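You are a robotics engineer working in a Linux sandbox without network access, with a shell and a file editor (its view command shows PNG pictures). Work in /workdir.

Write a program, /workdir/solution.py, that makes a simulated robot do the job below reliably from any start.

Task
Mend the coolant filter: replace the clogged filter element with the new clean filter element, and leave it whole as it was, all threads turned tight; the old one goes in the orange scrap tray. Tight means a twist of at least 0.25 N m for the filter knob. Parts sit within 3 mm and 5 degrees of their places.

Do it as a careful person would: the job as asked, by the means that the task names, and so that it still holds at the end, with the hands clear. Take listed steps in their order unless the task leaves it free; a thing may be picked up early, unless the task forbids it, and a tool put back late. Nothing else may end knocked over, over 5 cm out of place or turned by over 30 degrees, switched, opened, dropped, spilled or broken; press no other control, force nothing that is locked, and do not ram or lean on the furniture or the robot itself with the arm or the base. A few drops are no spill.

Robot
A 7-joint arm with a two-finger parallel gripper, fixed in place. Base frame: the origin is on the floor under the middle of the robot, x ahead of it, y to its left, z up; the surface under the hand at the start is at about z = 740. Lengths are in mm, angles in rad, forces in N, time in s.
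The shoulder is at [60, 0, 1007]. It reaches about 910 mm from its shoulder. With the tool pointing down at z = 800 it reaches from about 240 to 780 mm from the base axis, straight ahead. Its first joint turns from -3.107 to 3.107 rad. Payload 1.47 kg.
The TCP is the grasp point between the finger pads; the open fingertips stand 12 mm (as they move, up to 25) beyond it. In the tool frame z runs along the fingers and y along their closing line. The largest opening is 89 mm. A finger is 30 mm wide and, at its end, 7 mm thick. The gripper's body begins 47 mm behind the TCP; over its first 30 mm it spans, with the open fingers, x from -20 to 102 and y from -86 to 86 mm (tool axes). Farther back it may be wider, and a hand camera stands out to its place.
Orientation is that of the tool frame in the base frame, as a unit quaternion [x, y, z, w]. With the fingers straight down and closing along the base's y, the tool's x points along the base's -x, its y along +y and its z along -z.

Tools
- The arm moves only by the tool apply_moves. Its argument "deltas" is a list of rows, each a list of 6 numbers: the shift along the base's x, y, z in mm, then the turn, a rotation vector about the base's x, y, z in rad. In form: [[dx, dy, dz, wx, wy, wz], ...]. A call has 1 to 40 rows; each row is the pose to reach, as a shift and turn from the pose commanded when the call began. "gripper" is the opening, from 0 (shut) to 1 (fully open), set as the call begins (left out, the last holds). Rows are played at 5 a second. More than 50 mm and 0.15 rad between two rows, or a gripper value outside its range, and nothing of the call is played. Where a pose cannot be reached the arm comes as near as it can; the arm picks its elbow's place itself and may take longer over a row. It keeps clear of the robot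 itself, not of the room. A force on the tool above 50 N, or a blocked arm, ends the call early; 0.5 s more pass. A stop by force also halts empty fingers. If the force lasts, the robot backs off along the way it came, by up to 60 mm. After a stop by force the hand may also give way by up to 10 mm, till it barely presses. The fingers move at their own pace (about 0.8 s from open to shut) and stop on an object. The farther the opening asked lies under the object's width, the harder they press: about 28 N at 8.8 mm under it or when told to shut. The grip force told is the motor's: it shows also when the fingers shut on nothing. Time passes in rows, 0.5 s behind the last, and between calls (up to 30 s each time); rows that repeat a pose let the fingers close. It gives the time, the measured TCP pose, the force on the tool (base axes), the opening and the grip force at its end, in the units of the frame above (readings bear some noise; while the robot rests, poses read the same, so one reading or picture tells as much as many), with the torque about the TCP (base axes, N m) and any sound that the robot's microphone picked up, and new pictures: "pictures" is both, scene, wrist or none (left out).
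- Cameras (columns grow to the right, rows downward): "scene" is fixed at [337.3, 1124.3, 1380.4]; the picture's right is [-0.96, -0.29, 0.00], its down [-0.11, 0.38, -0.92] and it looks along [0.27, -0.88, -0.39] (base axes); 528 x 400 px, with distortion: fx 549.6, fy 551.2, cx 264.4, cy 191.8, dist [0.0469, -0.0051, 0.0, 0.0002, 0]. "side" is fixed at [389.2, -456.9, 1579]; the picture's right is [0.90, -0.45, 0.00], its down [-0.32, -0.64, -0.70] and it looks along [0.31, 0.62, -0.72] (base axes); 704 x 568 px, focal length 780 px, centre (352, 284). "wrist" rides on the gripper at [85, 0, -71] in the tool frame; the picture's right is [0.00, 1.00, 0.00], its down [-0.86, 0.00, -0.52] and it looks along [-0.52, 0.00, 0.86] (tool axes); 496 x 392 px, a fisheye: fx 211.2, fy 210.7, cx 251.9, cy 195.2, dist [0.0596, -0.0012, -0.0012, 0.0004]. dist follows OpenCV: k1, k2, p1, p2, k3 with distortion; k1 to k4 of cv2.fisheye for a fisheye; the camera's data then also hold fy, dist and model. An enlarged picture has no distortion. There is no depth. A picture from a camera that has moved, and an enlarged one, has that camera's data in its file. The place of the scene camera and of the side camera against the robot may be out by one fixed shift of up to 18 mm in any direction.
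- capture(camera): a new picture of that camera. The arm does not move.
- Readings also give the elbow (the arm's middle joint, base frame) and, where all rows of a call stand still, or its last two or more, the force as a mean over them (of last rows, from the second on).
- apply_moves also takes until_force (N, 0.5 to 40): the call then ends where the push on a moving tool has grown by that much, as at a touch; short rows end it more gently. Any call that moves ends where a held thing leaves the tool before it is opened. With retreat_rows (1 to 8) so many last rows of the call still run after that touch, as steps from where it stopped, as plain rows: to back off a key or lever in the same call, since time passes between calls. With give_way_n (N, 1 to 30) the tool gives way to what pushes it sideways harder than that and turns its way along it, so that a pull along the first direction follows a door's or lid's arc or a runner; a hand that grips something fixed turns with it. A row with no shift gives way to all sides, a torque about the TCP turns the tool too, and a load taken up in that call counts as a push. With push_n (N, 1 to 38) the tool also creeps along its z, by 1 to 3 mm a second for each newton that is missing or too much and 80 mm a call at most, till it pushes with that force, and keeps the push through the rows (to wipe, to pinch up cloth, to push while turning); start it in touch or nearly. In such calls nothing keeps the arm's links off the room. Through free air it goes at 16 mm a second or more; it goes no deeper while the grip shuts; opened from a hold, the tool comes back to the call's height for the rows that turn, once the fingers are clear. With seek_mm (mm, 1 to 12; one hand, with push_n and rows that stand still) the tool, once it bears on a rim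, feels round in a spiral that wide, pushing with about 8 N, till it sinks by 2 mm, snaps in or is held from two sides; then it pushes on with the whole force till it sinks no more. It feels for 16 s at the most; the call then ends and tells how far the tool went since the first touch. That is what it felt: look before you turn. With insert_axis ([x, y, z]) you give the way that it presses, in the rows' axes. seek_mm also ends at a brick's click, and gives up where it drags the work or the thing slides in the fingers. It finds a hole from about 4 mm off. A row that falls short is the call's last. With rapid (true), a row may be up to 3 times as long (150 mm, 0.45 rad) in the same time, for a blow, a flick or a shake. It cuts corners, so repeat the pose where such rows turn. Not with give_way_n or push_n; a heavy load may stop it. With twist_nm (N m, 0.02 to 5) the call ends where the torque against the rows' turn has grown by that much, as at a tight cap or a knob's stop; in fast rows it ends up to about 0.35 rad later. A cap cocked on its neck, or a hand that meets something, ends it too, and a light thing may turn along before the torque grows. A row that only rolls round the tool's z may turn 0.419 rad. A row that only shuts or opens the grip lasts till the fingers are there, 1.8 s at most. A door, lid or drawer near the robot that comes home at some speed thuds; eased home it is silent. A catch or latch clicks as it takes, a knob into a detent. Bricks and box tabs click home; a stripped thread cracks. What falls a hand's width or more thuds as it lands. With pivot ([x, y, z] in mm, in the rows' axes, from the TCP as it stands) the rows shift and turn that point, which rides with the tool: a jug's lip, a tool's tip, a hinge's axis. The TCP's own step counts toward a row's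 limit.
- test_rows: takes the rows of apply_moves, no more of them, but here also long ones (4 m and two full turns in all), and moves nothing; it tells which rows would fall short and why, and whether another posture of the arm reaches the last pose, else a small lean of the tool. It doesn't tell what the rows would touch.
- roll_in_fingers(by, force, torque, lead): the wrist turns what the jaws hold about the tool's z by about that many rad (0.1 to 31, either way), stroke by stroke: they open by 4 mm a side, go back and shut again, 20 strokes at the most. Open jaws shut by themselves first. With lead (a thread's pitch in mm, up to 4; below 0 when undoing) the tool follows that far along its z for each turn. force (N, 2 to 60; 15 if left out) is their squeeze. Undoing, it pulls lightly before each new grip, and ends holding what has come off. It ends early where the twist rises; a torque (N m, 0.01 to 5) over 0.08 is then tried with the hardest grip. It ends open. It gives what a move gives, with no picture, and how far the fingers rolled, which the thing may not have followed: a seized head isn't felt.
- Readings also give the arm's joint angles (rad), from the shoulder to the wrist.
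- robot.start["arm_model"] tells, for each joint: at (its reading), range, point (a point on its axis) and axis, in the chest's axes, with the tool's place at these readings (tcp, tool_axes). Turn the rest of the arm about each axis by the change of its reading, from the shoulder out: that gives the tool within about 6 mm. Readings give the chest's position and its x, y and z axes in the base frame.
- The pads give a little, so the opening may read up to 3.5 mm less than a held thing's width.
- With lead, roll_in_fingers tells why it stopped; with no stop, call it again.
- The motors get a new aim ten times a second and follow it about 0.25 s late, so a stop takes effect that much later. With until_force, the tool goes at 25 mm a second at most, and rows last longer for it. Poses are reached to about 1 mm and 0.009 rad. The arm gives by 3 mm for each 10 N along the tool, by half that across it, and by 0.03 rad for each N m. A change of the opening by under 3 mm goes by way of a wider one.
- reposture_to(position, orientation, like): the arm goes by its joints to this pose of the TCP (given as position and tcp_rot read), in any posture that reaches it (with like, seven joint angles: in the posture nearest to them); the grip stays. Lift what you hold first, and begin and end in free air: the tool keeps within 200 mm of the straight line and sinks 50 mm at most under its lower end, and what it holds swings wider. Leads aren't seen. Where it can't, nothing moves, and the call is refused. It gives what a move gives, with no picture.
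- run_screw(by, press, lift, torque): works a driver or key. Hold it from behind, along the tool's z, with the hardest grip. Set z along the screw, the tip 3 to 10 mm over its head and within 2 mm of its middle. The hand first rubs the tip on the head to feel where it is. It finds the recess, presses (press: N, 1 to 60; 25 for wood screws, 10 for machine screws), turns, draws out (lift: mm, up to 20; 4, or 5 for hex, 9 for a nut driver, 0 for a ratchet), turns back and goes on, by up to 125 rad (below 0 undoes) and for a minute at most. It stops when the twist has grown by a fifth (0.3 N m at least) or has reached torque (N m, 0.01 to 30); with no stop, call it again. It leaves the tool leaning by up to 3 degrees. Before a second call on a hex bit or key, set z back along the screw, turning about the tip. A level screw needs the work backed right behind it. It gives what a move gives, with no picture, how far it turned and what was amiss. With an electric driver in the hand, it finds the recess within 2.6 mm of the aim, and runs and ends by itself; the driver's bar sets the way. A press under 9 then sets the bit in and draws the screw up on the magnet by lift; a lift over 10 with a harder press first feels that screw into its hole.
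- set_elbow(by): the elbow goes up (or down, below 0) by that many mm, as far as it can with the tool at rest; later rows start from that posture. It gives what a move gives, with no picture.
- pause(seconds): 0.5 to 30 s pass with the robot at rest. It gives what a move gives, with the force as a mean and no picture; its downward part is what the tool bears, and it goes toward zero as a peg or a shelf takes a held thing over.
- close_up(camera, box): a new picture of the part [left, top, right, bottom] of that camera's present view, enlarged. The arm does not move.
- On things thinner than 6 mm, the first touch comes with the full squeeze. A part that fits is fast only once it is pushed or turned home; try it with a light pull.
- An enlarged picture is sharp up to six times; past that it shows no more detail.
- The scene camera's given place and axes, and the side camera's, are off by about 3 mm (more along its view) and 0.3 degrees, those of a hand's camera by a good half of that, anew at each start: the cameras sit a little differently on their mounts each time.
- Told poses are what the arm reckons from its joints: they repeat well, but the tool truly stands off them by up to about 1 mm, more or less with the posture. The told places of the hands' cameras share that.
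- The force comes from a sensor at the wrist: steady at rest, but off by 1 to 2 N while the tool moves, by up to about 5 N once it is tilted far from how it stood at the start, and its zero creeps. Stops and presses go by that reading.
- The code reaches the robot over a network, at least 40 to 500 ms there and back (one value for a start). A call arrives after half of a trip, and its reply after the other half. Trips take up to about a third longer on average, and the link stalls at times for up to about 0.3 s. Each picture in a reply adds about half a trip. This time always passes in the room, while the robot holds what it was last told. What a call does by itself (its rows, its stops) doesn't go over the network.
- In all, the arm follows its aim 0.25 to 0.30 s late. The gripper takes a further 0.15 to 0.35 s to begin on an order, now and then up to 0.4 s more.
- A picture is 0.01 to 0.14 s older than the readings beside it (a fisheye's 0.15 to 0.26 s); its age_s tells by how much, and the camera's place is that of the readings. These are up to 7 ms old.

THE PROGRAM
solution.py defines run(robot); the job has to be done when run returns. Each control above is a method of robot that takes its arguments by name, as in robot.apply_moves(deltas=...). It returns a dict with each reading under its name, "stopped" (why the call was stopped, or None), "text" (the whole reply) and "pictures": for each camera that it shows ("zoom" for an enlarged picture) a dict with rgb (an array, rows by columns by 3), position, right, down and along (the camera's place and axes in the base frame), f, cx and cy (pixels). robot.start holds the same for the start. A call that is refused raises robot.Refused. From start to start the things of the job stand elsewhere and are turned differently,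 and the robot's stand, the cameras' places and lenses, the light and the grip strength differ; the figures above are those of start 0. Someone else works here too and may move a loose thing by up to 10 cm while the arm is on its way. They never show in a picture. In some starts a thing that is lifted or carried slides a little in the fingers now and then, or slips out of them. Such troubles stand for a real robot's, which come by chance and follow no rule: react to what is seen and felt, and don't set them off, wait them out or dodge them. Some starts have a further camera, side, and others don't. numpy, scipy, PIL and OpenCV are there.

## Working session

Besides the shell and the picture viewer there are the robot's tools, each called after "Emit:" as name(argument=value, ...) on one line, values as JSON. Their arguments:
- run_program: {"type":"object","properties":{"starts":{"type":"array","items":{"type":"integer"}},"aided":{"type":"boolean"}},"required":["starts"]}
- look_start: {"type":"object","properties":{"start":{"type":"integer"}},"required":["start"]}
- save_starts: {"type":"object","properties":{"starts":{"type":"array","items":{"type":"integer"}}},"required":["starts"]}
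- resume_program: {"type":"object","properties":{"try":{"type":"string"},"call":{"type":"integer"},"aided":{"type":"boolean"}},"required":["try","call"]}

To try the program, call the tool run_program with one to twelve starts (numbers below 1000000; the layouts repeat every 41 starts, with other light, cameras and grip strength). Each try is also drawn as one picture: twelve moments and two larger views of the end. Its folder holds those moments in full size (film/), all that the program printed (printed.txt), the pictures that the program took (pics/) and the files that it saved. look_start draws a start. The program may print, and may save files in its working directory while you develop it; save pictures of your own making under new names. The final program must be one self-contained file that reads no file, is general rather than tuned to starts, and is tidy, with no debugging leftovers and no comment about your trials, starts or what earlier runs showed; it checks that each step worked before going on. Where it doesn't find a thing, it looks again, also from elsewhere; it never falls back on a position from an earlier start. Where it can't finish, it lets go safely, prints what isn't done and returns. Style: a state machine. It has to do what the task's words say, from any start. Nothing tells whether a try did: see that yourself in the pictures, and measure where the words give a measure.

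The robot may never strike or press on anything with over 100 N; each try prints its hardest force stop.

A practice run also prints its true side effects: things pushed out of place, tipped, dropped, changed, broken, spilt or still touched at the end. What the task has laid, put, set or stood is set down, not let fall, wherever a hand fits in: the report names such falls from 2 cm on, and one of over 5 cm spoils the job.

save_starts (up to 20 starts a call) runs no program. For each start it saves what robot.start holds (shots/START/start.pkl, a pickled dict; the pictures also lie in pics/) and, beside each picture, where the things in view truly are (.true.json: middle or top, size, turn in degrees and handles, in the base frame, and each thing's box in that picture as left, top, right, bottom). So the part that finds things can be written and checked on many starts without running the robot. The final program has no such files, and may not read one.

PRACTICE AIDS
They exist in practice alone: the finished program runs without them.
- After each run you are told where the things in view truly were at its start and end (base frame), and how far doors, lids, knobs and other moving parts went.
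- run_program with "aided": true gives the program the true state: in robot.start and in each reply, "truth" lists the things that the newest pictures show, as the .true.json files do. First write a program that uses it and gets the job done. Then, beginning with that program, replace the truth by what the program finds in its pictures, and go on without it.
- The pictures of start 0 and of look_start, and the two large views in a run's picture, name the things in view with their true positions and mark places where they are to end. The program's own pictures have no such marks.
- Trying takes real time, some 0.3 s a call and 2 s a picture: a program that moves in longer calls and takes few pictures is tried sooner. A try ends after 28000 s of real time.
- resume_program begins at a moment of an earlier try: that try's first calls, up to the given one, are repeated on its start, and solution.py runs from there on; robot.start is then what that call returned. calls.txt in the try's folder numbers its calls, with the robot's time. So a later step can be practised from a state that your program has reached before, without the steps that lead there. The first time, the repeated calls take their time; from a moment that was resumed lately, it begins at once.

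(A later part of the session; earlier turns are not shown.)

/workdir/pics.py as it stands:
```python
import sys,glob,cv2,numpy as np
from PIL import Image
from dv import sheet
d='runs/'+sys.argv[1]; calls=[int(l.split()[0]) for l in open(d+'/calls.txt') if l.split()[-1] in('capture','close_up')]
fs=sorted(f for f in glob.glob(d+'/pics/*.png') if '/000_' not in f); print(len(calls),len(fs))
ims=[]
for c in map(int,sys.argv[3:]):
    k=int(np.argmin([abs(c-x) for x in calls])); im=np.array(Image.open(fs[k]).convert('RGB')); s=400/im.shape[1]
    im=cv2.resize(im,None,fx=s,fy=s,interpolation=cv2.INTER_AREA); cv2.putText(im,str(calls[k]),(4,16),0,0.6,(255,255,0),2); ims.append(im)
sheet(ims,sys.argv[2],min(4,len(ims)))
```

View /workdir/v/a.png

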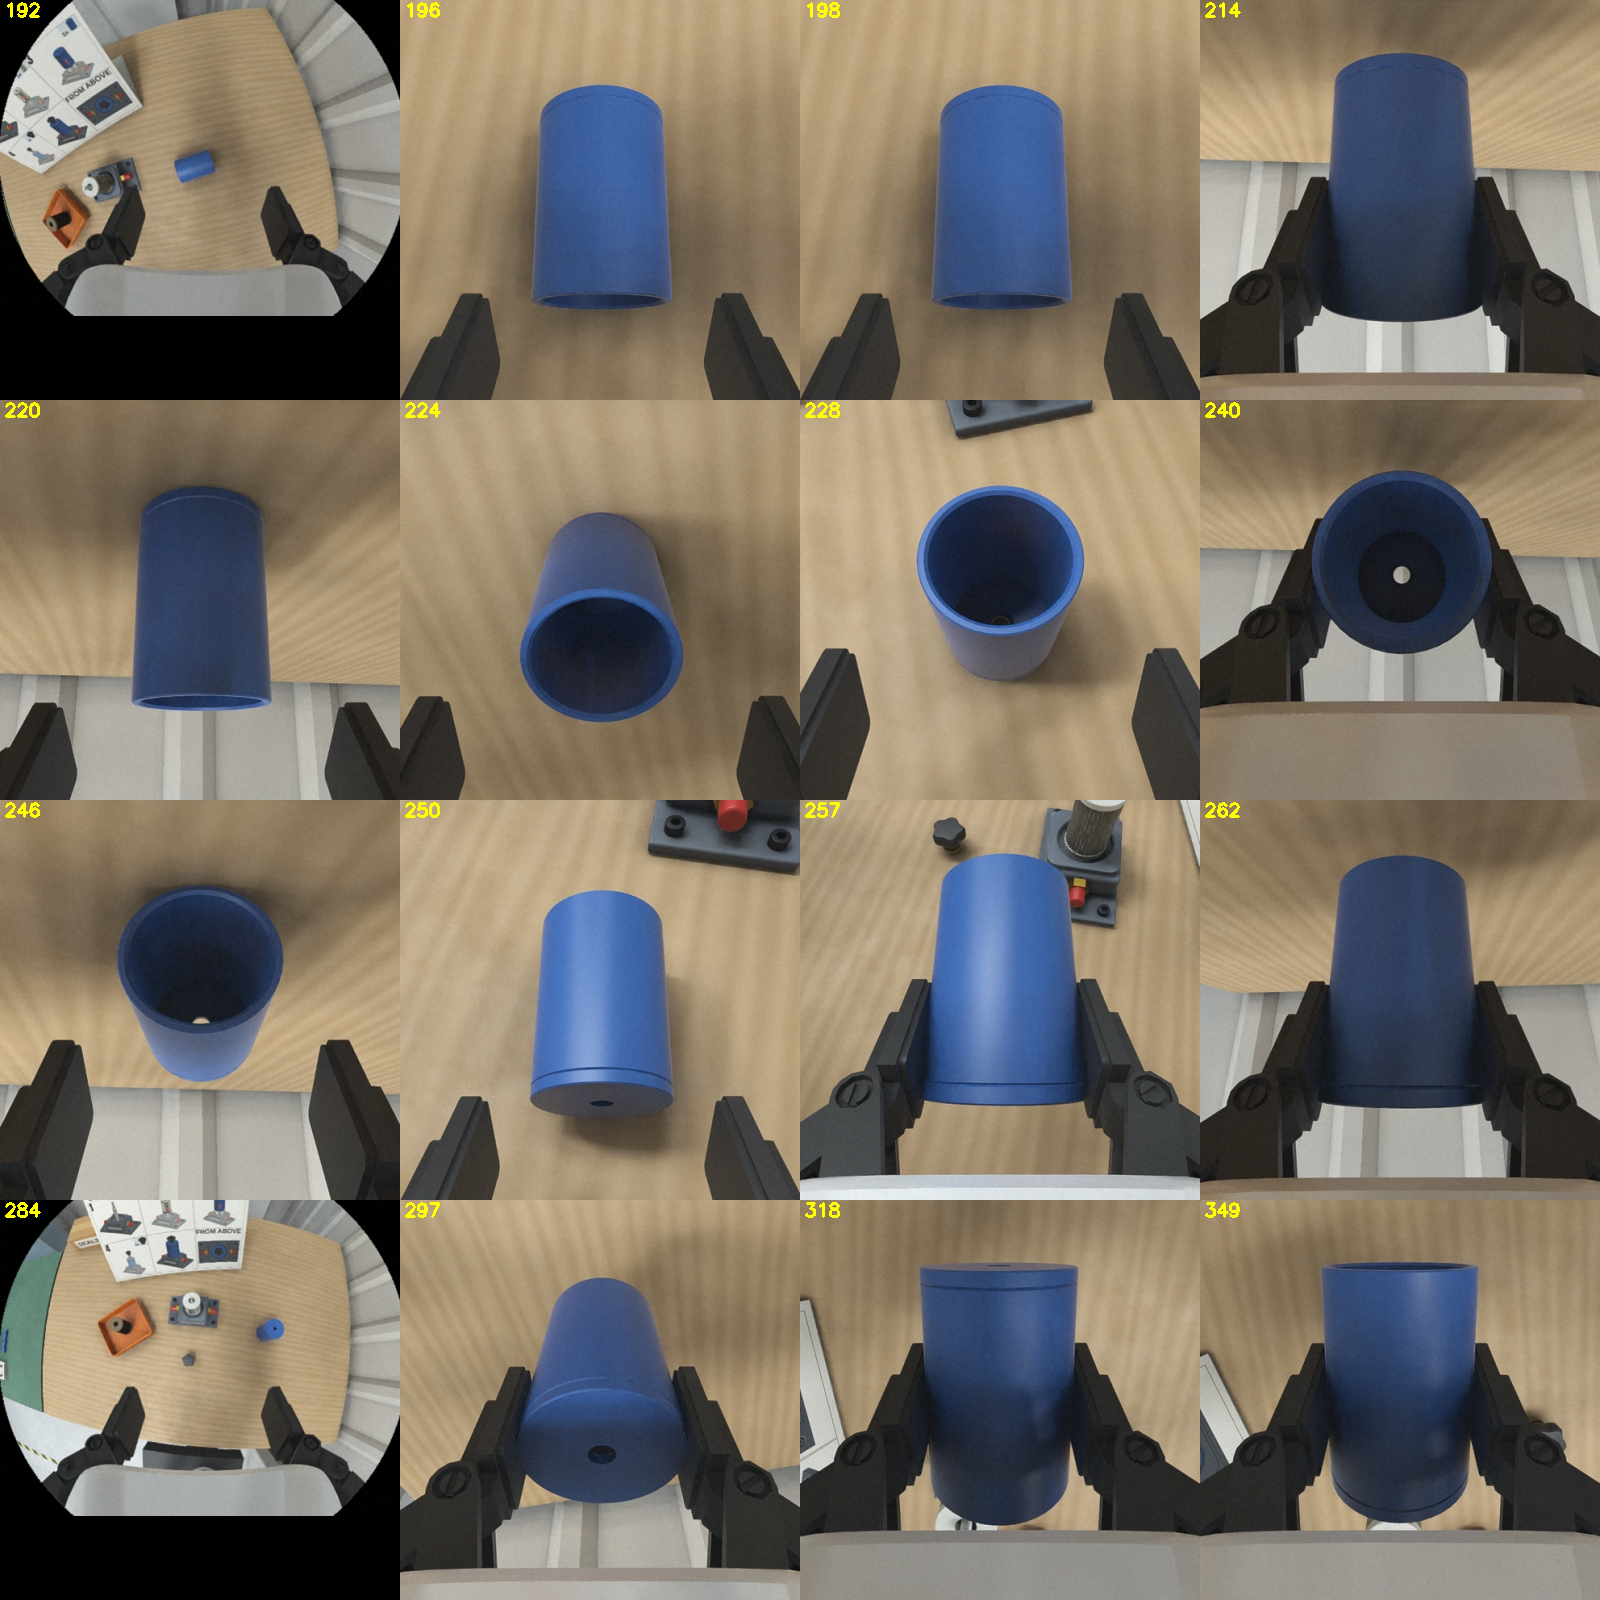

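```bash
cd /workdir && sed -n 296,375p runs/029_start300/calls.txt | awk '{printf "%s:%s:%s  ",$1,$2,substr($4,1,5)}'; python3 pics.py 029_start300 v/a.png 306 308 318 322 330 336 342 349 352 358 362 370
```

```text
296:707.6:apply  297:707.7:close  298:709.3:apply  299:712.2:apply  300:713.4:apply  301:715.0:apply  302:716.1:apply  303:720.1:apply  304:721.1:apply  305:721.2:captu  306:722.5:close  307:727.9:apply  308:729.7:apply  309:729.8:close  310:731.8:apply  311:731.9:close  312:733.5:apply  313:736.5:apply  314:736.6:close  315:738.7:apply  316:740.6:apply  317:743.0:apply  318:743.1:close  319:750.5:apply  320:751.6:apply  321:753.8:apply  322:756.4:repos  323:758.8:apply  324:759.8:apply  325:759.9:captu  326:762.3:apply  327:762.4:close  328:765.7:apply  329:767.8:apply  330:769.2:apply  331:770.8:apply  332:772.8:apply  333:772.9:close  334:775.5:apply  335:777.8:apply  336:779.6:apply  337:779.7:close  338:782.3:apply  339:788.1:apply  340:789.7:apply  341:791.6:apply  342:791.7:close  343:793.1:apply  344:796.1:apply  345:796.2:close  346:798.4:apply  347:800.4:apply  348:802.8:apply  349:802.9:close  350:809.9:apply  351:811.5:apply  352:812.5:apply  353:812.6:captu  354:815.1:apply  355:815.2:close  356:818.5:apply  357:820.4:apply  358:821.7:apply  359:823.7:apply  360:825.7:apply  361:825.8:close  362:828.5:apply  363:830.7:apply  364:832.5:apply  365:832.6:close  366:834.4:apply  367:837.4:apply  368:837.5:close  369:839.7:apply  370:841.6:apply  371:844.0:apply  372:844.8:apply  373:846.5:apply  374:847.5:apply  375:851.3:apply  238 238
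```

View /workdir/v/a.png

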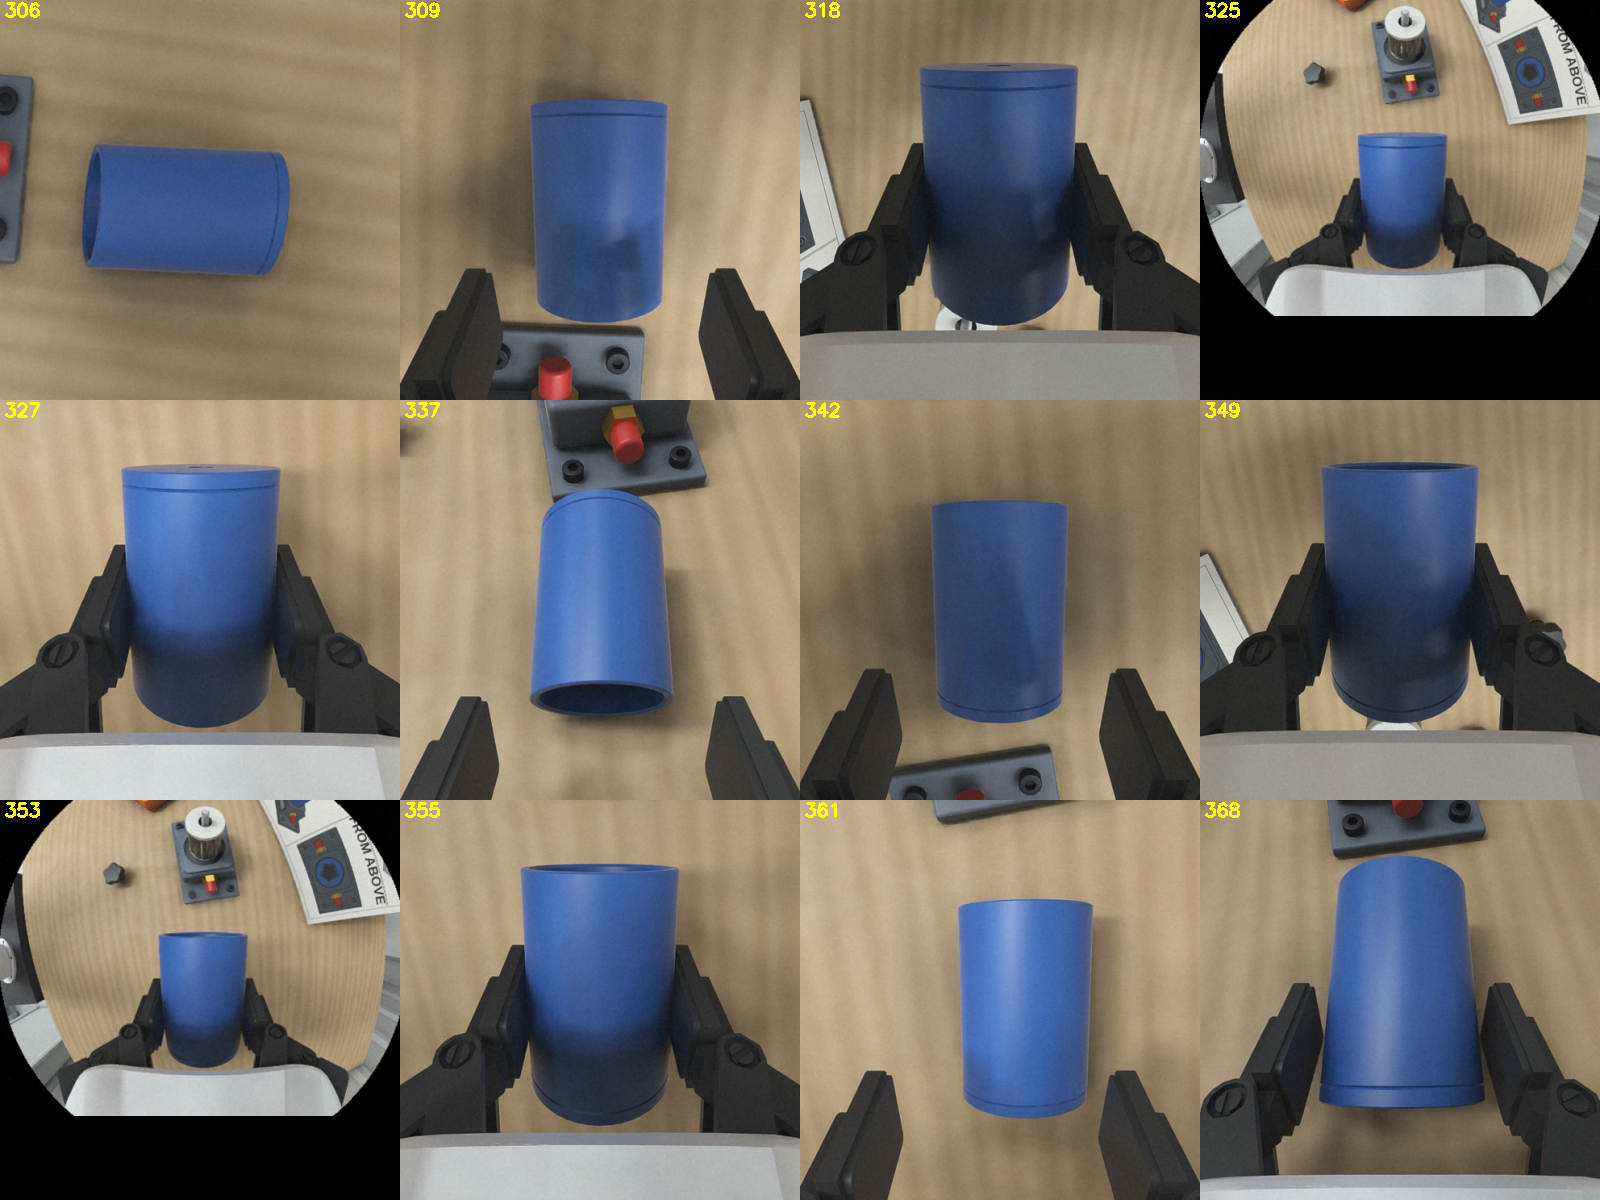

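```bash
cd /workdir && ls && wc -l src/*.py solution.py && cmp solution.py fallback_029.py && cat build.sh
```

```text
build.sh
dev.py
dv.py
e1.py
ed.py
fallback_014.py
fallback_029.py
h_any.py
h_drop.py
h_look.py
h_near.py
h_post.py
h_wall.py
lg.py
lib0.py
mont.py
near.py
pics
pics.py
rep.py
runs
shots
show.py
solution.py
src
src_017
src_021
src_022
src_025
src_026
src_027
src_028
start0
summ.py
t1.py
t10.py
t11.py
t12.py
t13.py
t14.py
t15.py
t16.py
t17.py
t18.py
t19.py
t2.py
t20.py
t21.py
t22.py
t23.py
t24.py
t25.py
t26.py
t27.py
t28.py
t29.py
t3.py
t4.py
t5.py
t6.py
t7.py
t8.py
t9.py
v
wides.py
   151 src/a_head.py
   179 src/b_shape.py
   420 src/c_vision.py
   191 src/d_arm.py
   497 src/e_hand.py
   275 src/f_job.py
  1713 solution.py
  3426 total
#!/bin/bash
# build.sh [extra files...]: no args = final program
cd /workdir; cat src/*.py "$@" > solution.py; python3 -c "import solution" && wc -l solution.py
```

```bash
cd /workdir && cat src/a_head.py src/f_job.py
```

```text
"""Replace the clogged element of the coolant filter.

A state machine (class Job) unscrews the knob, lifts off the bowl, sets the old
element down in the scrap tray, and puts the clean element, the bowl and the
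knob back on the stud.  Every part is found in the hand camera's pictures by
fitting its outline, on the bench as well as in the fingers.
Lengths are in mm, angles in rad, forces in N, torques in N m.
"""
from collections import Counter, namedtuple
from contextlib import suppress
from enum import Enum
from functools import cached_property
from itertools import product

import cv2
import numpy as np
from scipy import ndimage
from scipy.spatial.distance import cdist
from scipy.spatial.transform import Rotation

X, Y, Z = np.eye(3)

BENCH_Z = 740.0
SEAT_Z = BENCH_Z + 36.0         # where the element and the bowl stand on the filter's head
STUD_TIP_Z = SEAT_Z + 91.0
TRAY_FLOOR_Z = BENCH_Z + 4.0
TRAY_RIM_Z = BENCH_Z + 35.0
TRAY_SIZE = np.array([150.0, 130.0])
THREAD_PITCH = 1.25
LOOSENING_TORQUE = 1.0
TIGHTENING_TORQUE = 0.42
TIGHT_TORQUE = 0.25 + 0.05      # what the task asks for, and a margin for the sensor's noise


class Setback(Exception):
    """A step did not work; the job has to take stock before it goes on."""


class Lost(Setback):
    """A search of the whole bench has found nothing."""


# ------------------------------------------------------------------ geometry

def unit(v):
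    return v / np.maximum(np.linalg.norm(v, axis=-1, keepdims=True), 1e-9)


def turn(vector):
    """The rotation matrix of a rotation vector."""
    return Rotation.from_rotvec(vector).as_matrix()


def turn_vector(matrix):
    return Rotation.from_matrix(matrix).as_rotvec()


def angle_between(a, b):
    return np.arctan2(np.linalg.norm(np.cross(a, b)), a @ b)


def swing(a, b):
    """The shortest rotation vector that takes direction a to direction b."""
    return unit(np.cross(a, b)) * angle_between(a, b)


def wrap(angle, period=2 * np.pi):
    return (angle + period / 2) % period - period / 2


def heading_of(v):
    return np.arctan2(v[1], v[0])


def at_height(point, z):
    return np.array([point[0], point[1], z], float)


def level_distance(a, b):
    return np.hypot(a[..., 0] - b[..., 0], a[..., 1] - b[..., 1])


def box_distance(points, half_sizes):
    outside = np.abs(points) - half_sizes
    return np.linalg.norm(np.maximum(outside, 0), axis=-1) + np.minimum(outside.max(-1), 0)


def cylinder_distance(points, radius, half_height):
    return box_distance(np.stack([level_distance(points, 0 * Z), points[..., 2]], -1), [radius, half_height])


def pointing_down(yaw):
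    """Tool axes with the fingers straight down and the camera toward yaw."""
    return turn(yaw * Z) @ np.diag([1.0, -1.0, -1.0])


def grid(half_sizes, step):
    """Offsets that fill a box."""
    ticks = [step * np.arange(-int(h / step), int(h / step) + 1) for h in half_sizes]
    return np.stack(np.meshgrid(*ticks, indexing="ij"), -1).reshape(-1, len(ticks))


def leans(most, step):
    """Rotation vectors that lean the z axis to all sides."""
    vectors = grid([most, most, 0], step)
    return vectors[np.linalg.norm(vectors, axis=1) <= most]


def circle(count, axes):
    """Directions all round in the plane of the first two axes."""
    angles = np.arange(count)[:, None] * 2 * np.pi / count
    return np.cos(angles) * axes[:, 0] + np.sin(angles) * axes[:, 1]


def ramp(value, zero, one):
    return np.clip((value - zero) / (one - zero), 0.0, 1.0)


class Pose:
    """A place p and axes R (as columns)."""

    def __init__(self, p, R=np.eye(3)):
        self.p = np.array(p, float)
        self.R = 1.5 * R - 0.5 * R @ R.T @ R    # keeps rounding errors from building up

    def __matmul__(self, other):
        return Pose(self.apply(other.p), self.R @ other.R)

    @property
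    def axis(self):
        return self.R[:, 2]

    def apply(self, points):
        return points @ self.R.T + self.p

    def local(self, points):
        return (points - self.p) @ self.R

    def inverse(self):
        return Pose(-self.p @ self.R, self.R.T)

    def shifted(self, shift):
        return Pose(self.p + shift, self.R)

    def at_height(self, z):
        return Pose(at_height(self.p, z), self.R)

    def upended(self):
        return Pose(self.p, self.R * [1, -1, -1])



# ------------------------------------------------------------- state machine

class State(Enum):
    SURVEY = "find the filter, the clean element and the tray"
    MEASURE = "measure where the stud is"
    REMOVE_KNOB = "unscrew the knob and set it aside"
    REMOVE_BOWL = "lift off the bowl"
    SCRAP_ELEMENT = "put the clogged element in the scrap tray"
    FIT_ELEMENT = "fit the clean element"
    FIT_BOWL = "put the bowl back"
    START_KNOB = "start the knob on its thread"
    SCREW_KNOB = "screw the knob down"
    TRY_KNOB = "make sure that the knob is tight"
    INSPECT = "look the work over"
    RECOVER = "get clear after a setback"
    GIVE_UP = "set down what is held"
    LET_GO = "let go and draw the hand back"
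    DONE = "done"


STEPS = list(State)[:list(State).index(State.RECOVER)]
TRIES_PER_STEP = 12
SEARCHES_IN_VAIN = 3


class Job:
    """Each state is a method that checks its own result and returns the next state."""

    def __init__(self, robot):
        self.whole = Part("filter", BOWL_UNDER_KNOB, looks_blue)
        self.knob = Part("knob", KNOB, looks_black, SEAT_Z + BOWL.height, grip_depth=-3.0)
        self.bowl = Part("bowl", BOWL, looks_blue, mouth=(21.0, 26.2))
        self.clogged = Part("clogged element", ELEMENT, looks_brown)
        self.clean = Part("clean element", ELEMENT, looks_white, mouth=(8.7, 11.0))
        self.bench = Bench([self.knob, self.bowl, self.clogged, self.clean])
        self.arm = Arm(robot)
        self.camera = HandCamera(robot, self.arm)
        self.hand = Hand(self.arm, self.camera, self.bench)
        self.step = State.SURVEY    # where the job goes on after a setback
        self.setbacks = Counter()
        self.vain_searches = 0
        self.knob_twist = None      # as measured on the finished filter

    def run(self):
        state = State.SURVEY
        while state is not State.DONE:
            if state in STEPS:
                self.step = state
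            try:
                state = getattr(self, state.name.lower())()
            except Exception as trouble:
                print(f"Could not {state.value}: {trouble}")
                state = self.after_trouble(state, trouble)

    def after_trouble(self, state, trouble):
        if state is State.LET_GO:
            return State.DONE
        if state is State.GIVE_UP:
            return State.LET_GO
        self.setbacks[self.step] += 1
        self.vain_searches += isinstance(trouble, Lost)
        if self.vain_searches >= SEARCHES_IN_VAIN or self.setbacks[self.step] >= TRIES_PER_STEP:
            return State.GIVE_UP
        return State.RECOVER

    def go_back(self, step, reason):
        self.step = step
        raise Setback(reason)

    # ---- taking the filter apart

    def survey(self):
        view = self.hand.look_out(LOOKOUTS[0])
        self.bench.outline(view)
        self.hand.find(self.whole)
        stud = at_height(self.whole.pose.p, BENCH_Z)
        self.bench.head = Pose(stud, turn(port_heading(view, stud) * Z))
        self.hand.find(self.clean)
        if self.bench.tray is None:
            self.hand.find_tray()
        return State.MEASURE

    def measure(self):
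        """Look at the bowl from all round: that tells both its axis and how the camera sits on the hand."""
        top = self.knob.seat
        equations, sightings = [], []
        for roll in (2.4, 0.8, -0.8, -2.4, USUAL_ROLL):
            self.hand.travel(self.hand.over_stud(top + 70, roll), FULL_OPENING)
            if not self.hand.look_at(self.whole):
                self.go_back(State.SURVEY, "the filter is not where it seemed to be")
            equations.append(np.c_[X, Y, -self.arm.pose.R])
            sightings.append(self.whole.pose.apply(Z * BOWL.height / 2) - top * Z)
        solution = np.linalg.lstsq(np.vstack(equations), np.concatenate(sightings), rcond=None)[0]
        self.bench.head = Pose(at_height(solution, BENCH_Z), self.bench.head.R)
        self.camera.mount_error += solution[2:]
        for part in (self.knob, self.bowl, self.clogged):
            part.pose = part.resting(self.bench.head.p, part.seat)
        return State.REMOVE_KNOB

    def remove_knob(self):
        self.unscrew_knob()
        self.clear_away(self.knob)
        return State.REMOVE_BOWL

    def remove_bowl(self):
        self.clear_away(self.bowl)
        return State.SCRAP_ELEMENT

    def scrap_element(self):
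        hand, part = self.hand, self.clogged
        if hand.held is None:
            hand.take(part, any_way_up=True)
        hand.set_in_tray()
        if not self.bench.in_tray(part):
            raise Setback("the clogged element is not in the tray")
        return State.FIT_ELEMENT if self.knob_twist is None else State.INSPECT

    # ---- putting it together

    def fit_element(self):
        self.fit(self.clean, [STUD_TIP_Z, STUD_TIP_Z - 30, SEAT_Z])
        return State.FIT_BOWL

    def fit_bowl(self):
        self.fit(self.bowl, [SEAT_Z + ELEMENT.height, SEAT_Z + 13, SEAT_Z + 6, SEAT_Z])
        return State.START_KNOB

    def start_knob(self):
        """Set the knob on the stud, give it most of a turn under a light push, and try it with a pull."""
        hand = self.hand
        self.unscrew_knob()
        self.hold_squarely(self.knob)
        hand.thread_on([STUD_TIP_Z - 2], roll=-2.5)
        self.arm.play([self.arm.pose] * 3, push_n=5)
        for _ in range(2):
            if not self.arm.play(hand.turned(2.5, 20), push_n=5, twist_nm=0.2):
                raise Setback("the knob binds on the stud")
        if not hand.tug():
            raise Setback("the knob's thread has not caught")
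        hand.release()
        return State.SCREW_KNOB

    def screw_knob(self):
        stopped = False
        for _ in range(8):
            self.hand.locate(self.knob)
            if stopped and self.bench.seated(self.knob):
                return State.TRY_KNOB
            if stopped or not self.bench.on_stud(self.knob):
                break
            nearly_down = self.bench.seated(self.knob)
            stopped = bool(self.spin_knob(31, TIGHTENING_TORQUE)) or nearly_down
        self.go_back(State.START_KNOB, "the knob does not run down to the bowl")

    def try_knob(self):
        """Turn on in small steps, and read the twist that the knob bears at rest."""
        hand, arm = self.hand, self.arm
        hand.locate(self.knob)
        self.straddle_knob()
        unloaded = arm.reading["moment"][2]
        hand.close_on(self.knob)
        arm.play([arm.measured] * 2)
        hand.look_in_hand()
        twists = [0.0]
        while len(twists) < 32 and twists[-1] < TIGHTENING_TORQUE:
            arm.play(hand.turned(0.025, 1) * 3)
            twists.append(arm.reading["moment"][2] - unloaded)
        hand.release()
        if max(twists) < TIGHT_TORQUE or not self.bench.seated(self.knob):
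            self.go_back(State.SCREW_KNOB, "the knob still turns")
        self.knob_twist = max(twists)
        return State.INSPECT

    def inspect(self):
        self.hand.find(self.clogged)
        if not self.bench.in_tray(self.clogged):
            self.go_back(State.SCRAP_ELEMENT, "the clogged element is no longer in the tray")
        print(f"Done: the element is changed, the old one is in the tray, the knob bears {self.knob_twist:.2f} N m.")
        return State.DONE

    # ---- when a step fails

    def recover(self):
        self.arm.play([self.arm.pose] * 3)
        self.hand.notice_slip()
        if self.hand.held is None:
            self.hand.withdraw()
        else:
            self.hand.lift()
        if self.arm.at_joint_limit():
            self.hand.unwind(self.arm.pose)
        return self.step

    def give_up(self):
        print("Not done: " + "; ".join(step.value for step in STEPS[STEPS.index(self.step):]))
        if self.hand.held is not None:
            self.hand.set_aside()
        return State.LET_GO

    def let_go(self):
        if self.hand.held is not None:
            self.hand.let_go()
        self.hand.withdraw()
        return State.DONE

    # ---- shared by several states

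    def straddle_knob(self):
        """Bring the open fingers round the knob, with the tool on the stud's axis."""
        z = self.knob.pose.p[2] + KNOB.height / 2 - self.knob.grip_depth
        self.hand.move(self.hand.over_stud(z + 30))
        if self.hand.feel(self.hand.over_stud(z), 25, 6):
            raise Setback("the fingers do not get round the knob")

    def spin_knob(self, by, torque):
        """Run the knob along its thread for a while; gives the reason if it stopped early."""
        self.straddle_knob()
        grip = self.arm.pose.inverse() @ self.knob.pose
        reason = self.arm.roll(by, torque)
        self.knob.pose = self.arm.pose @ grip
        return reason

    def unscrew_knob(self):
        """If the knob is on the stud, turn it off and lift it."""
        hand, knob = self.hand, self.knob
        for _ in range(8):
            if hand.held is None and (knob.pose is None or self.bench.on_stud(knob)):
                hand.locate(knob)
            if not self.bench.on_stud(knob):
                return
            if "come off" in self.spin_knob(-31, LOOSENING_TORQUE):
                hand.close_on(knob)
                hand.lift()
        raise Setback("the knob does not come off")

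    def clear_away(self, part):
        """See to it that a part is on the bench, well away from the filter."""
        hand = self.hand
        for _ in range(3):
            if hand.held is None:
                if part.pose is None:
                    hand.locate(part)
                if level_distance(part.pose.p, self.bench.head.p) > 75:
                    return
                hand.take(part)
            hand.set_aside()
        raise Setback(f"the {part.name} is still at the filter")

    def hold_squarely(self, part):
        """Take a part, and set it down for a new grip until it hangs straight in the fingers."""
        hand = self.hand
        for _ in range(6):
            if hand.held is None:
                hand.take(part)
            if hand.holds_squarely():
                return
            hand.set_aside()
        raise Setback(f"cannot get a straight grip on the {part.name}")

    def fit(self, part, narrows):
        hand = self.hand
        if hand.held is None and (part.pose is None or self.bench.on_stud(part)):
            hand.locate(part)
            if self.bench.seated(part):
                return
        self.hold_squarely(part)
        hand.thread_on(narrows)
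        hand.release()
        if not self.bench.seated(part):
            raise Setback(f"the {part.name} is not on its seat")


def run(robot):
    Job(robot).run()
```

```bash
cd /workdir && cat src/e_hand.py
```

```text
# ------------------------------------------------------------------ handling

LOOKOUTS = np.array([(490, 40, 1250), (620, -170, 1160), (620, 260, 1160), (380, -200, 1200), (380, 300, 1200)], float)
STAND_OFF = 60.0                    # the tool looks at a part from this far behind its grasp
USUAL_ROLL = -np.pi / 2             # of the last joint, wherever there is room for it
TILT_RANGE = np.radians([-46, 61])  # of the tool, low over the bench
GRASP_TILTS = np.radians([0, 10, 20, 30, 40, 47, 54, -10, -20, -30, -40])
BANKS = np.radians([0, 8, -8, 16, -16, 24, -24])


def lean_of(grip):
    """The tilt of the tool at which a part that is held like this stands upright."""
    return np.arctan2(grip.axis[0], -grip.axis[2])


def can_tilt(tilt):
    return TILT_RANGE[0] < tilt < TILT_RANGE[1]


def cheapest(choices, cost):
    """The choice of the lowest cost, or None if all costs are endless."""
    costs = [cost(choice) for choice in choices]
    return choices[np.argmin(costs)] if np.isfinite(min(costs)) else None


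class Hand:
    """Finds, takes, carries and sets down parts."""

    def __init__(self, arm, camera, bench):
        self.arm, self.camera, self.bench = arm, camera, bench
        self.held = None
        self.grip = None        # pose of the held part in the tool frame
        self.grip_seen = False  # whether the last picture bore that out

    # ---- moving

    def load(self, tool):
        return None if self.held is None else (tool @ self.grip).apply(self.held.shape.vertices)

    def notice_slip(self):
        """The part that has left the fingers, if one has."""
        if self.held is None or self.arm.width > 2 * self.held.shape.radius - 8:
            return None
        part, self.held = self.held, None
        return part

    def check_load(self):
        part = self.notice_slip()
        if part is not None:
            raise Setback(f"the {part.name} slipped out of the fingers")

    def overhead(self, tool):
        """The pose above tool at which the hand and its load pass over everything."""
        balls = hand_balls(FULL_OPENING / 2)
        rise = STUD_TIP_Z + 30 - (tool.apply(balls[:, :3])[:, 2] - balls[:, 3]).min()
        if self.held is not None:
            rise = max(rise, STUD_TIP_Z + 13 - self.load(tool)[:, 2].min())
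        return self.arm.within_reach(tool.shifted(Z * max(rise, 0.0)))

    def move(self, target, width=None):
        self.arm.move(target, 200.0 if self.held is None else 130.0, width)
        self.check_load()

    def feel(self, target, speed, force):
        """Move until something is met twice at the same place; True if so."""
        last = None
        for _ in range(8):
            met = self.arm.feel(target, speed, force)
            self.check_load()
            if not met:
                return False
            if last is not None and np.linalg.norm(self.arm.pose.p - last) < 1.0:
                break
            last = self.arm.pose.p
        return True

    def travel(self, target, width=None):
        """Go to target, over the top of things unless it is close by."""
        arm, here = self.arm, self.arm.pose
        if level_distance(here.p, target.p) > 12 or np.linalg.norm(turn_vector(here.R @ target.R.T)) > 0.35:
            if self.overhead(here).p[2] > here.p[2] + 2:
                self.move(self.overhead(here))
            far_out = level_distance(arm.wrist(target), arm.shoulder) > 380
            if not (far_out and arm.wound_up()):
                self.move(self.overhead(target), width)
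            if far_out and arm.wound_up():
                self.unwind(target)
                self.move(self.overhead(target), width)
        self.move(target, width)

    def unwind(self, near):
        """Bring the arm into its plain posture, high over the middle of the bench."""
        place = at_height(560 * unit(at_height(near.p, 0)), STUD_TIP_Z + 190)
        roll = np.clip(self.arm.lean_and_roll(near)[1], -2.4, 2.4)
        self.arm.unwind(Pose(place, tool_axes(self.arm.azimuth(place) - roll)))
        self.check_load()

    def withdraw(self):
        """Open the empty fingers, and raise the hand gently above everything."""
        if self.arm.width < 60:
            self.arm.grip(self.arm.width + 30)
        self.feel(self.overhead(self.arm.pose), 25, 15)

    def over_stud(self, z, roll=USUAL_ROLL):
        stud = self.bench.head.p
        return Pose(at_height(stud, z), tool_axes(self.arm.azimuth(stud) - roll))

    # ---- planning

    def awkwardness(self, tool, part, width, least_room=-1.5):
        """The cost of working at a pose: high with little room or a folded arm, endless where it can't be done."""
        behind = tool.shifted(-STAND_OFF * tool.axis)
        roll = self.arm.lean_and_roll(tool)[1]
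        extensions = [self.arm.extension(pose) for pose in (tool, behind, self.overhead(behind).shifted(20 * Z))]
        if abs(roll) > 2.6 or min(extensions) < FOLDED or max(extensions) > STRETCHED:
            return np.inf
        balls = hand_balls(width)
        centres, radii = np.vstack([tool.apply(balls[:, :3]), self.arm.wrist(tool)]), np.r_[balls[:, 3], 60]
        back = behind.p - tool.p
        way = np.array([0 * Z, 30 * Z, 0.4 * back, 0.75 * back, back, back + 30 * Z, back + 60 * Z])
        room = self.bench.clearance(centres + way[:, None], part) - radii
        body = radii > 10
        over_bench = (centres[:, 2] - radii)[body].min() - BENCH_Z
        if room.min() < least_room or room[3:].min() < 3 or room[:, body].min() < 3 or over_bench < 5:
            return np.inf
        return (0.02 * max(15 - room.min(), 0) + 0.3 * max(4 - room.min(), 0) + 0.03 * abs(roll - USUAL_ROLL)
                + max(0.55 - min(extensions), 0))

    def grasp(self, part, R, pose=None):
        """The tool pose with axes R that takes the part between the pads."""
        pose, shape = pose or part.pose, part.shape
        along = shape.height / 2 - part.grip_depth - 10
        if not shape.lobed:
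            along *= -R[:, 2] @ pose.axis
        tool = Pose(pose.p + along * pose.axis - 10 * R[:, 2], R)
        corners = [(x, side * (width / 2 + 7), finger_reach(width))
                   for x, side, width in product((-15, 15), (-1, 1), (2 * shape.radius - 4, part.opening()))]
        too_low = max(part.lowest(pose), BENCH_Z) + 2.5 - tool.apply(np.array(corners))[:, 2].min()
        upward = Z - R[2, 1] * R[:, 1]
        return tool.shifted(upward * max(too_low, 0) / upward[2])

    def grasp_cost(self, part, pose, R, any_way_up=False):
        """Low for a grasp that is easy and leaves the part near to upright in the hand."""
        tool = self.grasp(part, R, pose)
        lean, slant = lean_of(tool.inverse() @ pose), angle_between(tool.axis, -Z)
        failures = sum(np.linalg.norm(failed.p - tool.p) < 20 and np.linalg.norm(failed.R - tool.R) < 0.3
                       for failed in part.failed_grasps)
        cost = 0.7 * slant ** 2 + 0.2 * (slant > 0.01) + abs(R[2, 1]) + 0.5 * failures ** 2
        if not any_way_up:
            cost += lean ** 2 + 0.3 * (not can_tilt(lean))
        return cost + max(self.awkwardness(tool, part, width, least_room=4 if part.failed_grasps else -1.5)
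                          for width in (part.opening(), part.shape.girth))

    def plan_grasp(self, part, any_way_up=False):
        """The tool axes for taking a part, or None if the hand has no room for it."""
        pose = part.pose
        if self.bench.on_stud(part):
            return self.over_stud(0).R
        if part.fallen():
            yaws, banks = heading_of(pose.axis) + np.array([0, np.pi]), BANKS
        else:
            yaws, banks = heading_of(pose.R[:, 0]) + np.radians(range(0, 360, 36 if part.shape.lobed else 15)), [0]
        choices = [turn(bank * pose.axis) @ tool_axes(yaw, tilt)
                   for yaw, tilt, bank in product(yaws, GRASP_TILTS, banks)]
        return cheapest(choices, lambda R: self.grasp_cost(part, pose, R, any_way_up))

    def stroke(self, part, R, way):
        """The first and the last tool pose of a stroke of the shut fingertips over the top of a part."""
        top = part.pose.p + unit(Z - R[2, 0] * R[:, 0]) * part.shape.depth(-part.pose.R)
        return [Pose(top - finger_reach(0) * R[:, 2] + distance * way, R) for distance in (-4, 30)]

    def plan_stroke(self, part):
        """The tool axes and the way for rolling a part toward where it has more room, or None."""
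        def cost(choice):
            room = self.bench.clearance(part.pose.apply(part.shape.vertices) + 17 * choice[1], part)
            return (sum(self.awkwardness(tool, part, 0) for tool in self.stroke(part, *choice))
                    + angle_between(choice[0][:, 2], -Z) - min(room.min(), 15) - np.minimum(room, 30).mean())

        headings = heading_of(part.pose.axis) + np.radians((90, 270) if part.fallen() else range(0, 360, 45))
        return cheapest([(tool_axes(heading + about, tilt) @ turn(bank * X), turn(heading * Z) @ X)
                         for heading, about, tilt, bank in product(headings, (0, np.pi), BANKS, BANKS)], cost)

    def placing(self, R, place, floor):
        """The tool pose near axes R that rests the held part on floor, squarely on an end or on its side."""
        axis = R @ self.grip.axis
        square = Z * np.sign(axis[2]) if abs(axis[2]) > 0.7 else unit(at_height(axis, 0))
        return self.held.resting(place, floor, turn(swing(axis, square)) @ R @ self.grip.R) @ self.grip.inverse()

    def plan_placing(self, places, floor, any_way_up=False):
        """The tool axes and the place for setting the held part down.

        It is stood upright if this grip allows; else it is laid so that the next grip can stand it up.
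        """
        part = self.held

        def cost(choice):
            R, rank = choice
            tool = self.placing(R, places[rank], floor)
            laid = tool @ self.grip
            total = 0.005 * rank + self.awkwardness(tool, part, part.opening())
            if any_way_up:
                return total + angle_between(tool.axis, -Z) ** 2
            if laid.axis[2] < -0.5:
                return total + 8
            if laid.axis[2] < 0.5:
                next_grasp = tool_axes(heading_of(-laid.axis), max(GRASP_TILTS))
                return total + 2 + min(self.grasp_cost(part, laid, next_grasp), 5)
            return total

        tilts = filter(can_tilt, wrap(lean_of(self.grip) + np.arange(4) * np.pi / 2))
        best = cheapest([(tool_axes(yaw, tilt), rank) for tilt, yaw, rank
                         in product(tilts, np.radians(range(0, 360, 20)), range(len(places)))], cost)
        if best is None:
            raise Setback(f"no way to set the {part.name} down")
        return best[0], places[best[1]]

    # ---- looking

    def look_out(self, eye):
        """A wide picture from high above the bench."""
        self.travel(self.camera.looking_down_from(eye), None if self.held else FULL_OPENING)
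        view = self.camera.wide()
        self.bench.tray = fit_tray(view, self.load(view.tool)) or self.bench.tray
        return view

    def sightings(self, part):
        """Go from lookout to lookout, and look closely at every blob that may be the part."""
        for eye in LOOKOUTS:
            for spot in likely_spots(self.look_out(eye), part, self.bench):
                view = self.camera.close_up(spot, 85)
                fit = recognise(view, part, spot, self.bench.head)
                possible = self.bench.can_bear(part, fit.pose)
                if convincing(fit) and fit.colour > 0.12 and possible and not other_element(view, part, fit.pose):
                    yield fit

    def find(self, part):
        """Search the bench for a part; a doubtful sighting counts only if there is no better one."""
        part.pose, part.foot_belief = None, 0.0
        twins = [other.pose.p for other in self.bench.parts if other.shape is part.shape and other.pose is not None]
        best, pose = 0.75, None
        for fit in self.sightings(part):
            doubts = sum(level_distance(place, fit.pose.p) < 30 for place in part.false_leads + twins)
            if certain(fit) and not doubts:
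                pose = fit.pose
                break
            if merit(fit) - 0.2 * doubts > best:
                best, pose = merit(fit) - 0.2 * doubts, fit.pose
        if pose is None:
            raise Lost(f"the {part.name} is nowhere to be seen")
        part.pose = pose

    def find_tray(self):
        for eye in LOOKOUTS:
            self.look_out(eye)
            if self.bench.tray is not None:
                return
        raise Lost("the scrap tray is nowhere to be seen")

    @staticmethod
    def right_way_round(view, part, pose):
        """The pose, turned end for end if the pictures since the part was found speak for that."""
        if part.mouth is not None:
            part.foot_belief = min(part.foot_belief + foot_evidence(view, part, pose), 0.7)
            if part.foot_belief < -0.08:
                part.foot_belief *= -1
                return pose.upended()
        return pose

    def look_at(self, part):
        """Measure a part near its last known pose; False if it doesn't show there."""
        view = self.camera.close_up(part.pose.p, part.shape.height / 2 + 35)
        fit = fit_near(view, part, part.pose)
        if not convincing(fit) or other_element(view, part, fit.pose, margin=0.25):
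            return False
        part.pose = self.right_way_round(view, part, fit.pose)
        return True

    def approach(self, part, aim):
        """Bring the open hand behind aim and measure the part; True if it is about where it was thought to be."""
        expected = part.pose
        try:
            self.travel(aim.shifted(-STAND_OFF * aim.axis), part.opening())
        except Setback:
            part.give_up_on(aim)
            raise
        if not self.look_at(part):
            part.not_there()
            return False
        return np.linalg.norm(part.pose.p - expected.p) < 12 and angle_between(part.pose.axis, expected.axis) < 0.12

    def locate(self, part, any_way_up=False):
        """Find a part, make room for the fingers if need be, and approach it; gives the tool axes for taking it."""
        for _ in range(6):
            if part.pose is None:
                self.find(part)
            R = self.plan_grasp(part, any_way_up)
            if R is None:
                self.roll_clear(part)
            elif self.approach(part, self.grasp(part, R)):
                return R
        raise Setback(f"the hand does not get to the {part.name}")

    def look_in_hand(self):
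        """Measure how the held part sits between the pads, where it may have slid and tipped."""
        part, grip = self.held, self.grip
        view = self.camera.close_up((self.arm.pose @ grip).p, part.shape.height / 2 + 28)
        tool = view.tool
        fits = []
        for span, tips, spins in ((6, [0, -0.05, 0.05], 8), (20, np.arange(-0.9, 0.91, 0.06), 4)):
            guesses = [tool @ Pose(grip.p * [1, 0, 1], turn(tip * Y) @ grip.R @ spin)
                       for tip in tips for spin in part.shape.spins(spins)]
            offsets = grid([span, 1.5 * part.shape.lobed, span], 1.5) @ tool.R.T
            fits.append(search(view, part, guesses, offsets, 1.5, [5, 2, 5, 0.03, 0.1, 0.2], tool.R))
            if certain(fits[-1]):
                break
        best = max(fits, key=merit)
        self.grip_seen = convincing(best)
        if self.grip_seen:
            self.grip = tool.inverse() @ self.right_way_round(view, part, best.pose)

    # ---- taking and setting down

    def close_on(self, part):
        self.arm.grip(2 * part.shape.radius - 14)
        if not -5.5 < self.arm.width - part.shape.girth < 0.7:
            part.give_up_on(self.arm.pose)
            self.arm.grip(part.shape.girth + 25)
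            raise Setback(f"the fingers have not closed on the {part.name}, or on more than it")
        self.held, self.grip = part, self.arm.pose.inverse() @ part.pose
        part.pose, part.failed_grasps, part.false_leads = None, [], []

    def roll_clear(self, part):
        """Roll a part away from what it lies against, under a light push of the shut fingertips."""
        plan = self.plan_stroke(part)
        if plan is None:
            neighbours = self.bench.neighbours(part)
            part.not_there()
            part.failed_grasps = []
            for other in neighbours:    # they may no longer be in the way
                self.find(other)
            raise Setback(f"the {part.name} is out of reach")
        if not self.approach(part, self.stroke(part, *plan)[0]):
            return
        first, last = self.stroke(part, *plan)
        self.arm.grip(0)
        self.move(first.shifted(20 * Z))
        if self.feel(first.shifted(-6 * Z), 10, 3):
            self.arm.play(self.arm.path(last.at_height(self.arm.pose.p[2]), 15), push_n=4)
        self.move(self.arm.pose.shifted(STAND_OFF * Z))
        part.pose = None

    def take(self, part, any_way_up=False):
        """Locate a part, grip it, and lift it clear."""
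        R = self.locate(part, any_way_up)
        aim = self.grasp(part, R)
        self.move(aim.shifted((15 - STAND_OFF) * aim.axis))
        blocked = self.feel(aim, 25, 6)
        if blocked:
            self.move(self.arm.pose.shifted(-5 * aim.axis))
        seen = self.look_at(part)
        miss = np.linalg.norm(self.grasp(part, R).p - self.arm.pose.p)
        if miss > (0.6 * part.shape.radius * seen if blocked else 6):
            part.give_up_on(aim)
            self.move(aim.shifted(-STAND_OFF * aim.axis))
            raise Setback(f"the {part.name} is not between the fingers")
        if miss > 1 and not blocked:
            self.move(self.grasp(part, R))
        self.close_on(part)
        self.lift()

    def lift(self):
        """Raise the held part, gently for as long as it may catch on something."""
        here, top = self.arm.pose, self.overhead(self.arm.pose)
        at_filter = level_distance((here @ self.grip).p, self.bench.head.p) < 50
        if self.feel(here.at_height(top.p[2]) if at_filter else here.shifted(10 * Z), 25, 18):
            name = self.held.name
            self.let_go()
            raise Setback(f"the {name} is caught")
        if not at_filter:
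            self.move(top)
        self.look_in_hand()

    def release(self):
        """Open the fingers, draw back, and see how the part stands."""
        part, self.held = self.held, None
        part.pose = self.arm.pose @ self.grip
        self.arm.grip(part.opening())
        self.arm.move(self.arm.pose.shifted(-STAND_OFF * self.arm.pose.axis), 80.0)
        if not self.look_at(part):
            part.pose = None

    def let_go(self):
        """Rest the held part on whatever is under it, and release it."""
        self.feel(self.arm.pose.at_height(BENCH_Z), 20, 6)
        self.release()

    def lower(self, R, place, floor):
        """Lower the held part from above place until it bears on floor, and let go."""
        self.move(self.placing(R, place, floor).shifted(40 * Z))
        self.look_in_hand()
        down = self.placing(R, place, floor)
        met = self.feel(down.shifted(5 * Z), 25, 5) or self.feel(down.shifted(-12 * Z), 8, 3)
        if not met or self.arm.pose.p[2] > down.p[2] + 3:
            self.look_in_hand()
            if not met or self.grip_seen and self.held.lowest(self.arm.pose @ self.grip) > floor + 4.5:
                raise Setback(f"the {self.held.name} did not come to rest where it should")
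        self.release()

    def set_aside(self):
        """Set the held part down on a free place of the bench."""
        near = 600 * unit(at_height(self.arm.pose.p, 0))
        for _ in range(4):
            R, place = self.plan_placing(self.bench.free_places(self.held, near), BENCH_Z)
            self.bench.taken.append(place)
            self.travel(self.overhead(self.placing(R, place, BENCH_Z)))
            view = self.camera.wide()
            colours, shown = from_above(view, BENCH_Z, self.load(view.tool))
            patch = shown & (level_distance(map_points(0), place) < self.held.shape.radius + 20)
            bare = (np.abs(colours[0]) < 0.3) & (colours[1] > -1.1)
            if (patch & ~bare).sum() * CELL ** 2 < 400:
                self.lower(R, place, BENCH_Z)
                self.bench.taken.pop()
                return
            self.look_in_hand()
        raise Setback("no free place on the bench")

    def set_in_tray(self):
        for _ in range(5):
            if self.bench.tray is None:
                self.find_tray()
            R, place = self.plan_placing([self.bench.tray.p], TRAY_FLOOR_Z, any_way_up=True)
            down = self.placing(R, place, TRAY_FLOOR_Z)
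            for stop in (self.overhead(down), down.shifted(45 * Z)):
                self.travel(stop)
                view = self.camera.wide()
                glimpse = fit_tray(view, self.load(view.tool), least=0.12)
                if glimpse is None or level_distance(glimpse.p, place) > 14:
                    self.bench.tray = None
                    break
            else:
                return self.lower(R, place, TRAY_FLOOR_Z)
        raise Setback("the scrap tray is not where it seemed to be")

    def holds_squarely(self):
        """Whether the held part sits well enough in the fingers to go on the stud."""
        top = self.grip.p + self.grip.axis * self.held.shape.height / 2
        sunk = top[2] + self.held.grip_depth
        return self.grip_seen and angle_between(self.grip.axis, -Z) < 0.21 and abs(top[0]) < 8 and -6 < sunk < 12

    def on_axis(self, foot_z, roll=USUAL_ROLL):
        """The tool pose that holds the part upright on the stud's axis."""
        return self.placing(self.over_stud(0, roll).R, self.bench.head.p, foot_z)

    def thread_on(self, narrows, roll=USUAL_ROLL):
        """Lower the held part over the stud, slowly at the heights of its foot where the way narrows.

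        The last of these is where it has to come to bear.
        """
        self.travel(self.overhead(self.on_axis(STUD_TIP_Z + 13, roll)))
        self.look_in_hand()
        if not self.holds_squarely():
            raise Setback(f"the {self.held.name} has shifted in the fingers")
        self.move(self.on_axis(STUD_TIP_Z + 7, roll))
        nudges = [0 * Z, 0 * Z] + [1.2 * turn(k * np.pi / 3 * Z) @ X for k in (0, 3, 1, 4, 2, 5)]
        for attempt, nudge in enumerate(nudges):
            if attempt:
                self.feel(self.arm.pose.shifted(4 * Z), 15, 18)
                self.feel(self.on_axis(self.foot_height(), roll).shifted(nudge), 10, 12)
            stages = [(z + above, speed) for z in narrows for above, speed in ((4, 25), (-4, 8))]
            stages[-1] = (narrows[-1] - 8, 6)
            met = any(self.feel(self.on_axis(z, roll).shifted(nudge), speed, 5)
                      for z, speed in stages if z < self.foot_height() - 1)
            self.look_in_hand()
            if met and self.foot_height() < narrows[-1] + 1.3 + 0.3 * attempt:
                return
        name = self.held.name
        self.lift()
        self.set_aside()
        raise Setback(f"the {name} does not go down over the stud")

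    def foot_height(self):
        return self.held.foot(self.arm.pose @ self.grip)[2]

    # ---- turning

    def turned(self, angle, rows):
        """Poses that turn the held part clockwise about the upright through its foot."""
        foot = self.held.foot(self.arm.pose @ self.grip)
        return [Pose(foot, turn(-Z * angle * (k + 1) / rows)) @ self.arm.pose.shifted(-foot) for k in range(rows)]

    def tug(self):
        """Pull lightly at the held part; True if it stays where it is."""
        height = self.arm.measured.p[2]
        resisted = self.arm.feel(self.arm.pose.shifted(16 * Z), 6, 12)
        self.check_load()
        return resisted and self.arm.measured.p[2] < height + 3
```

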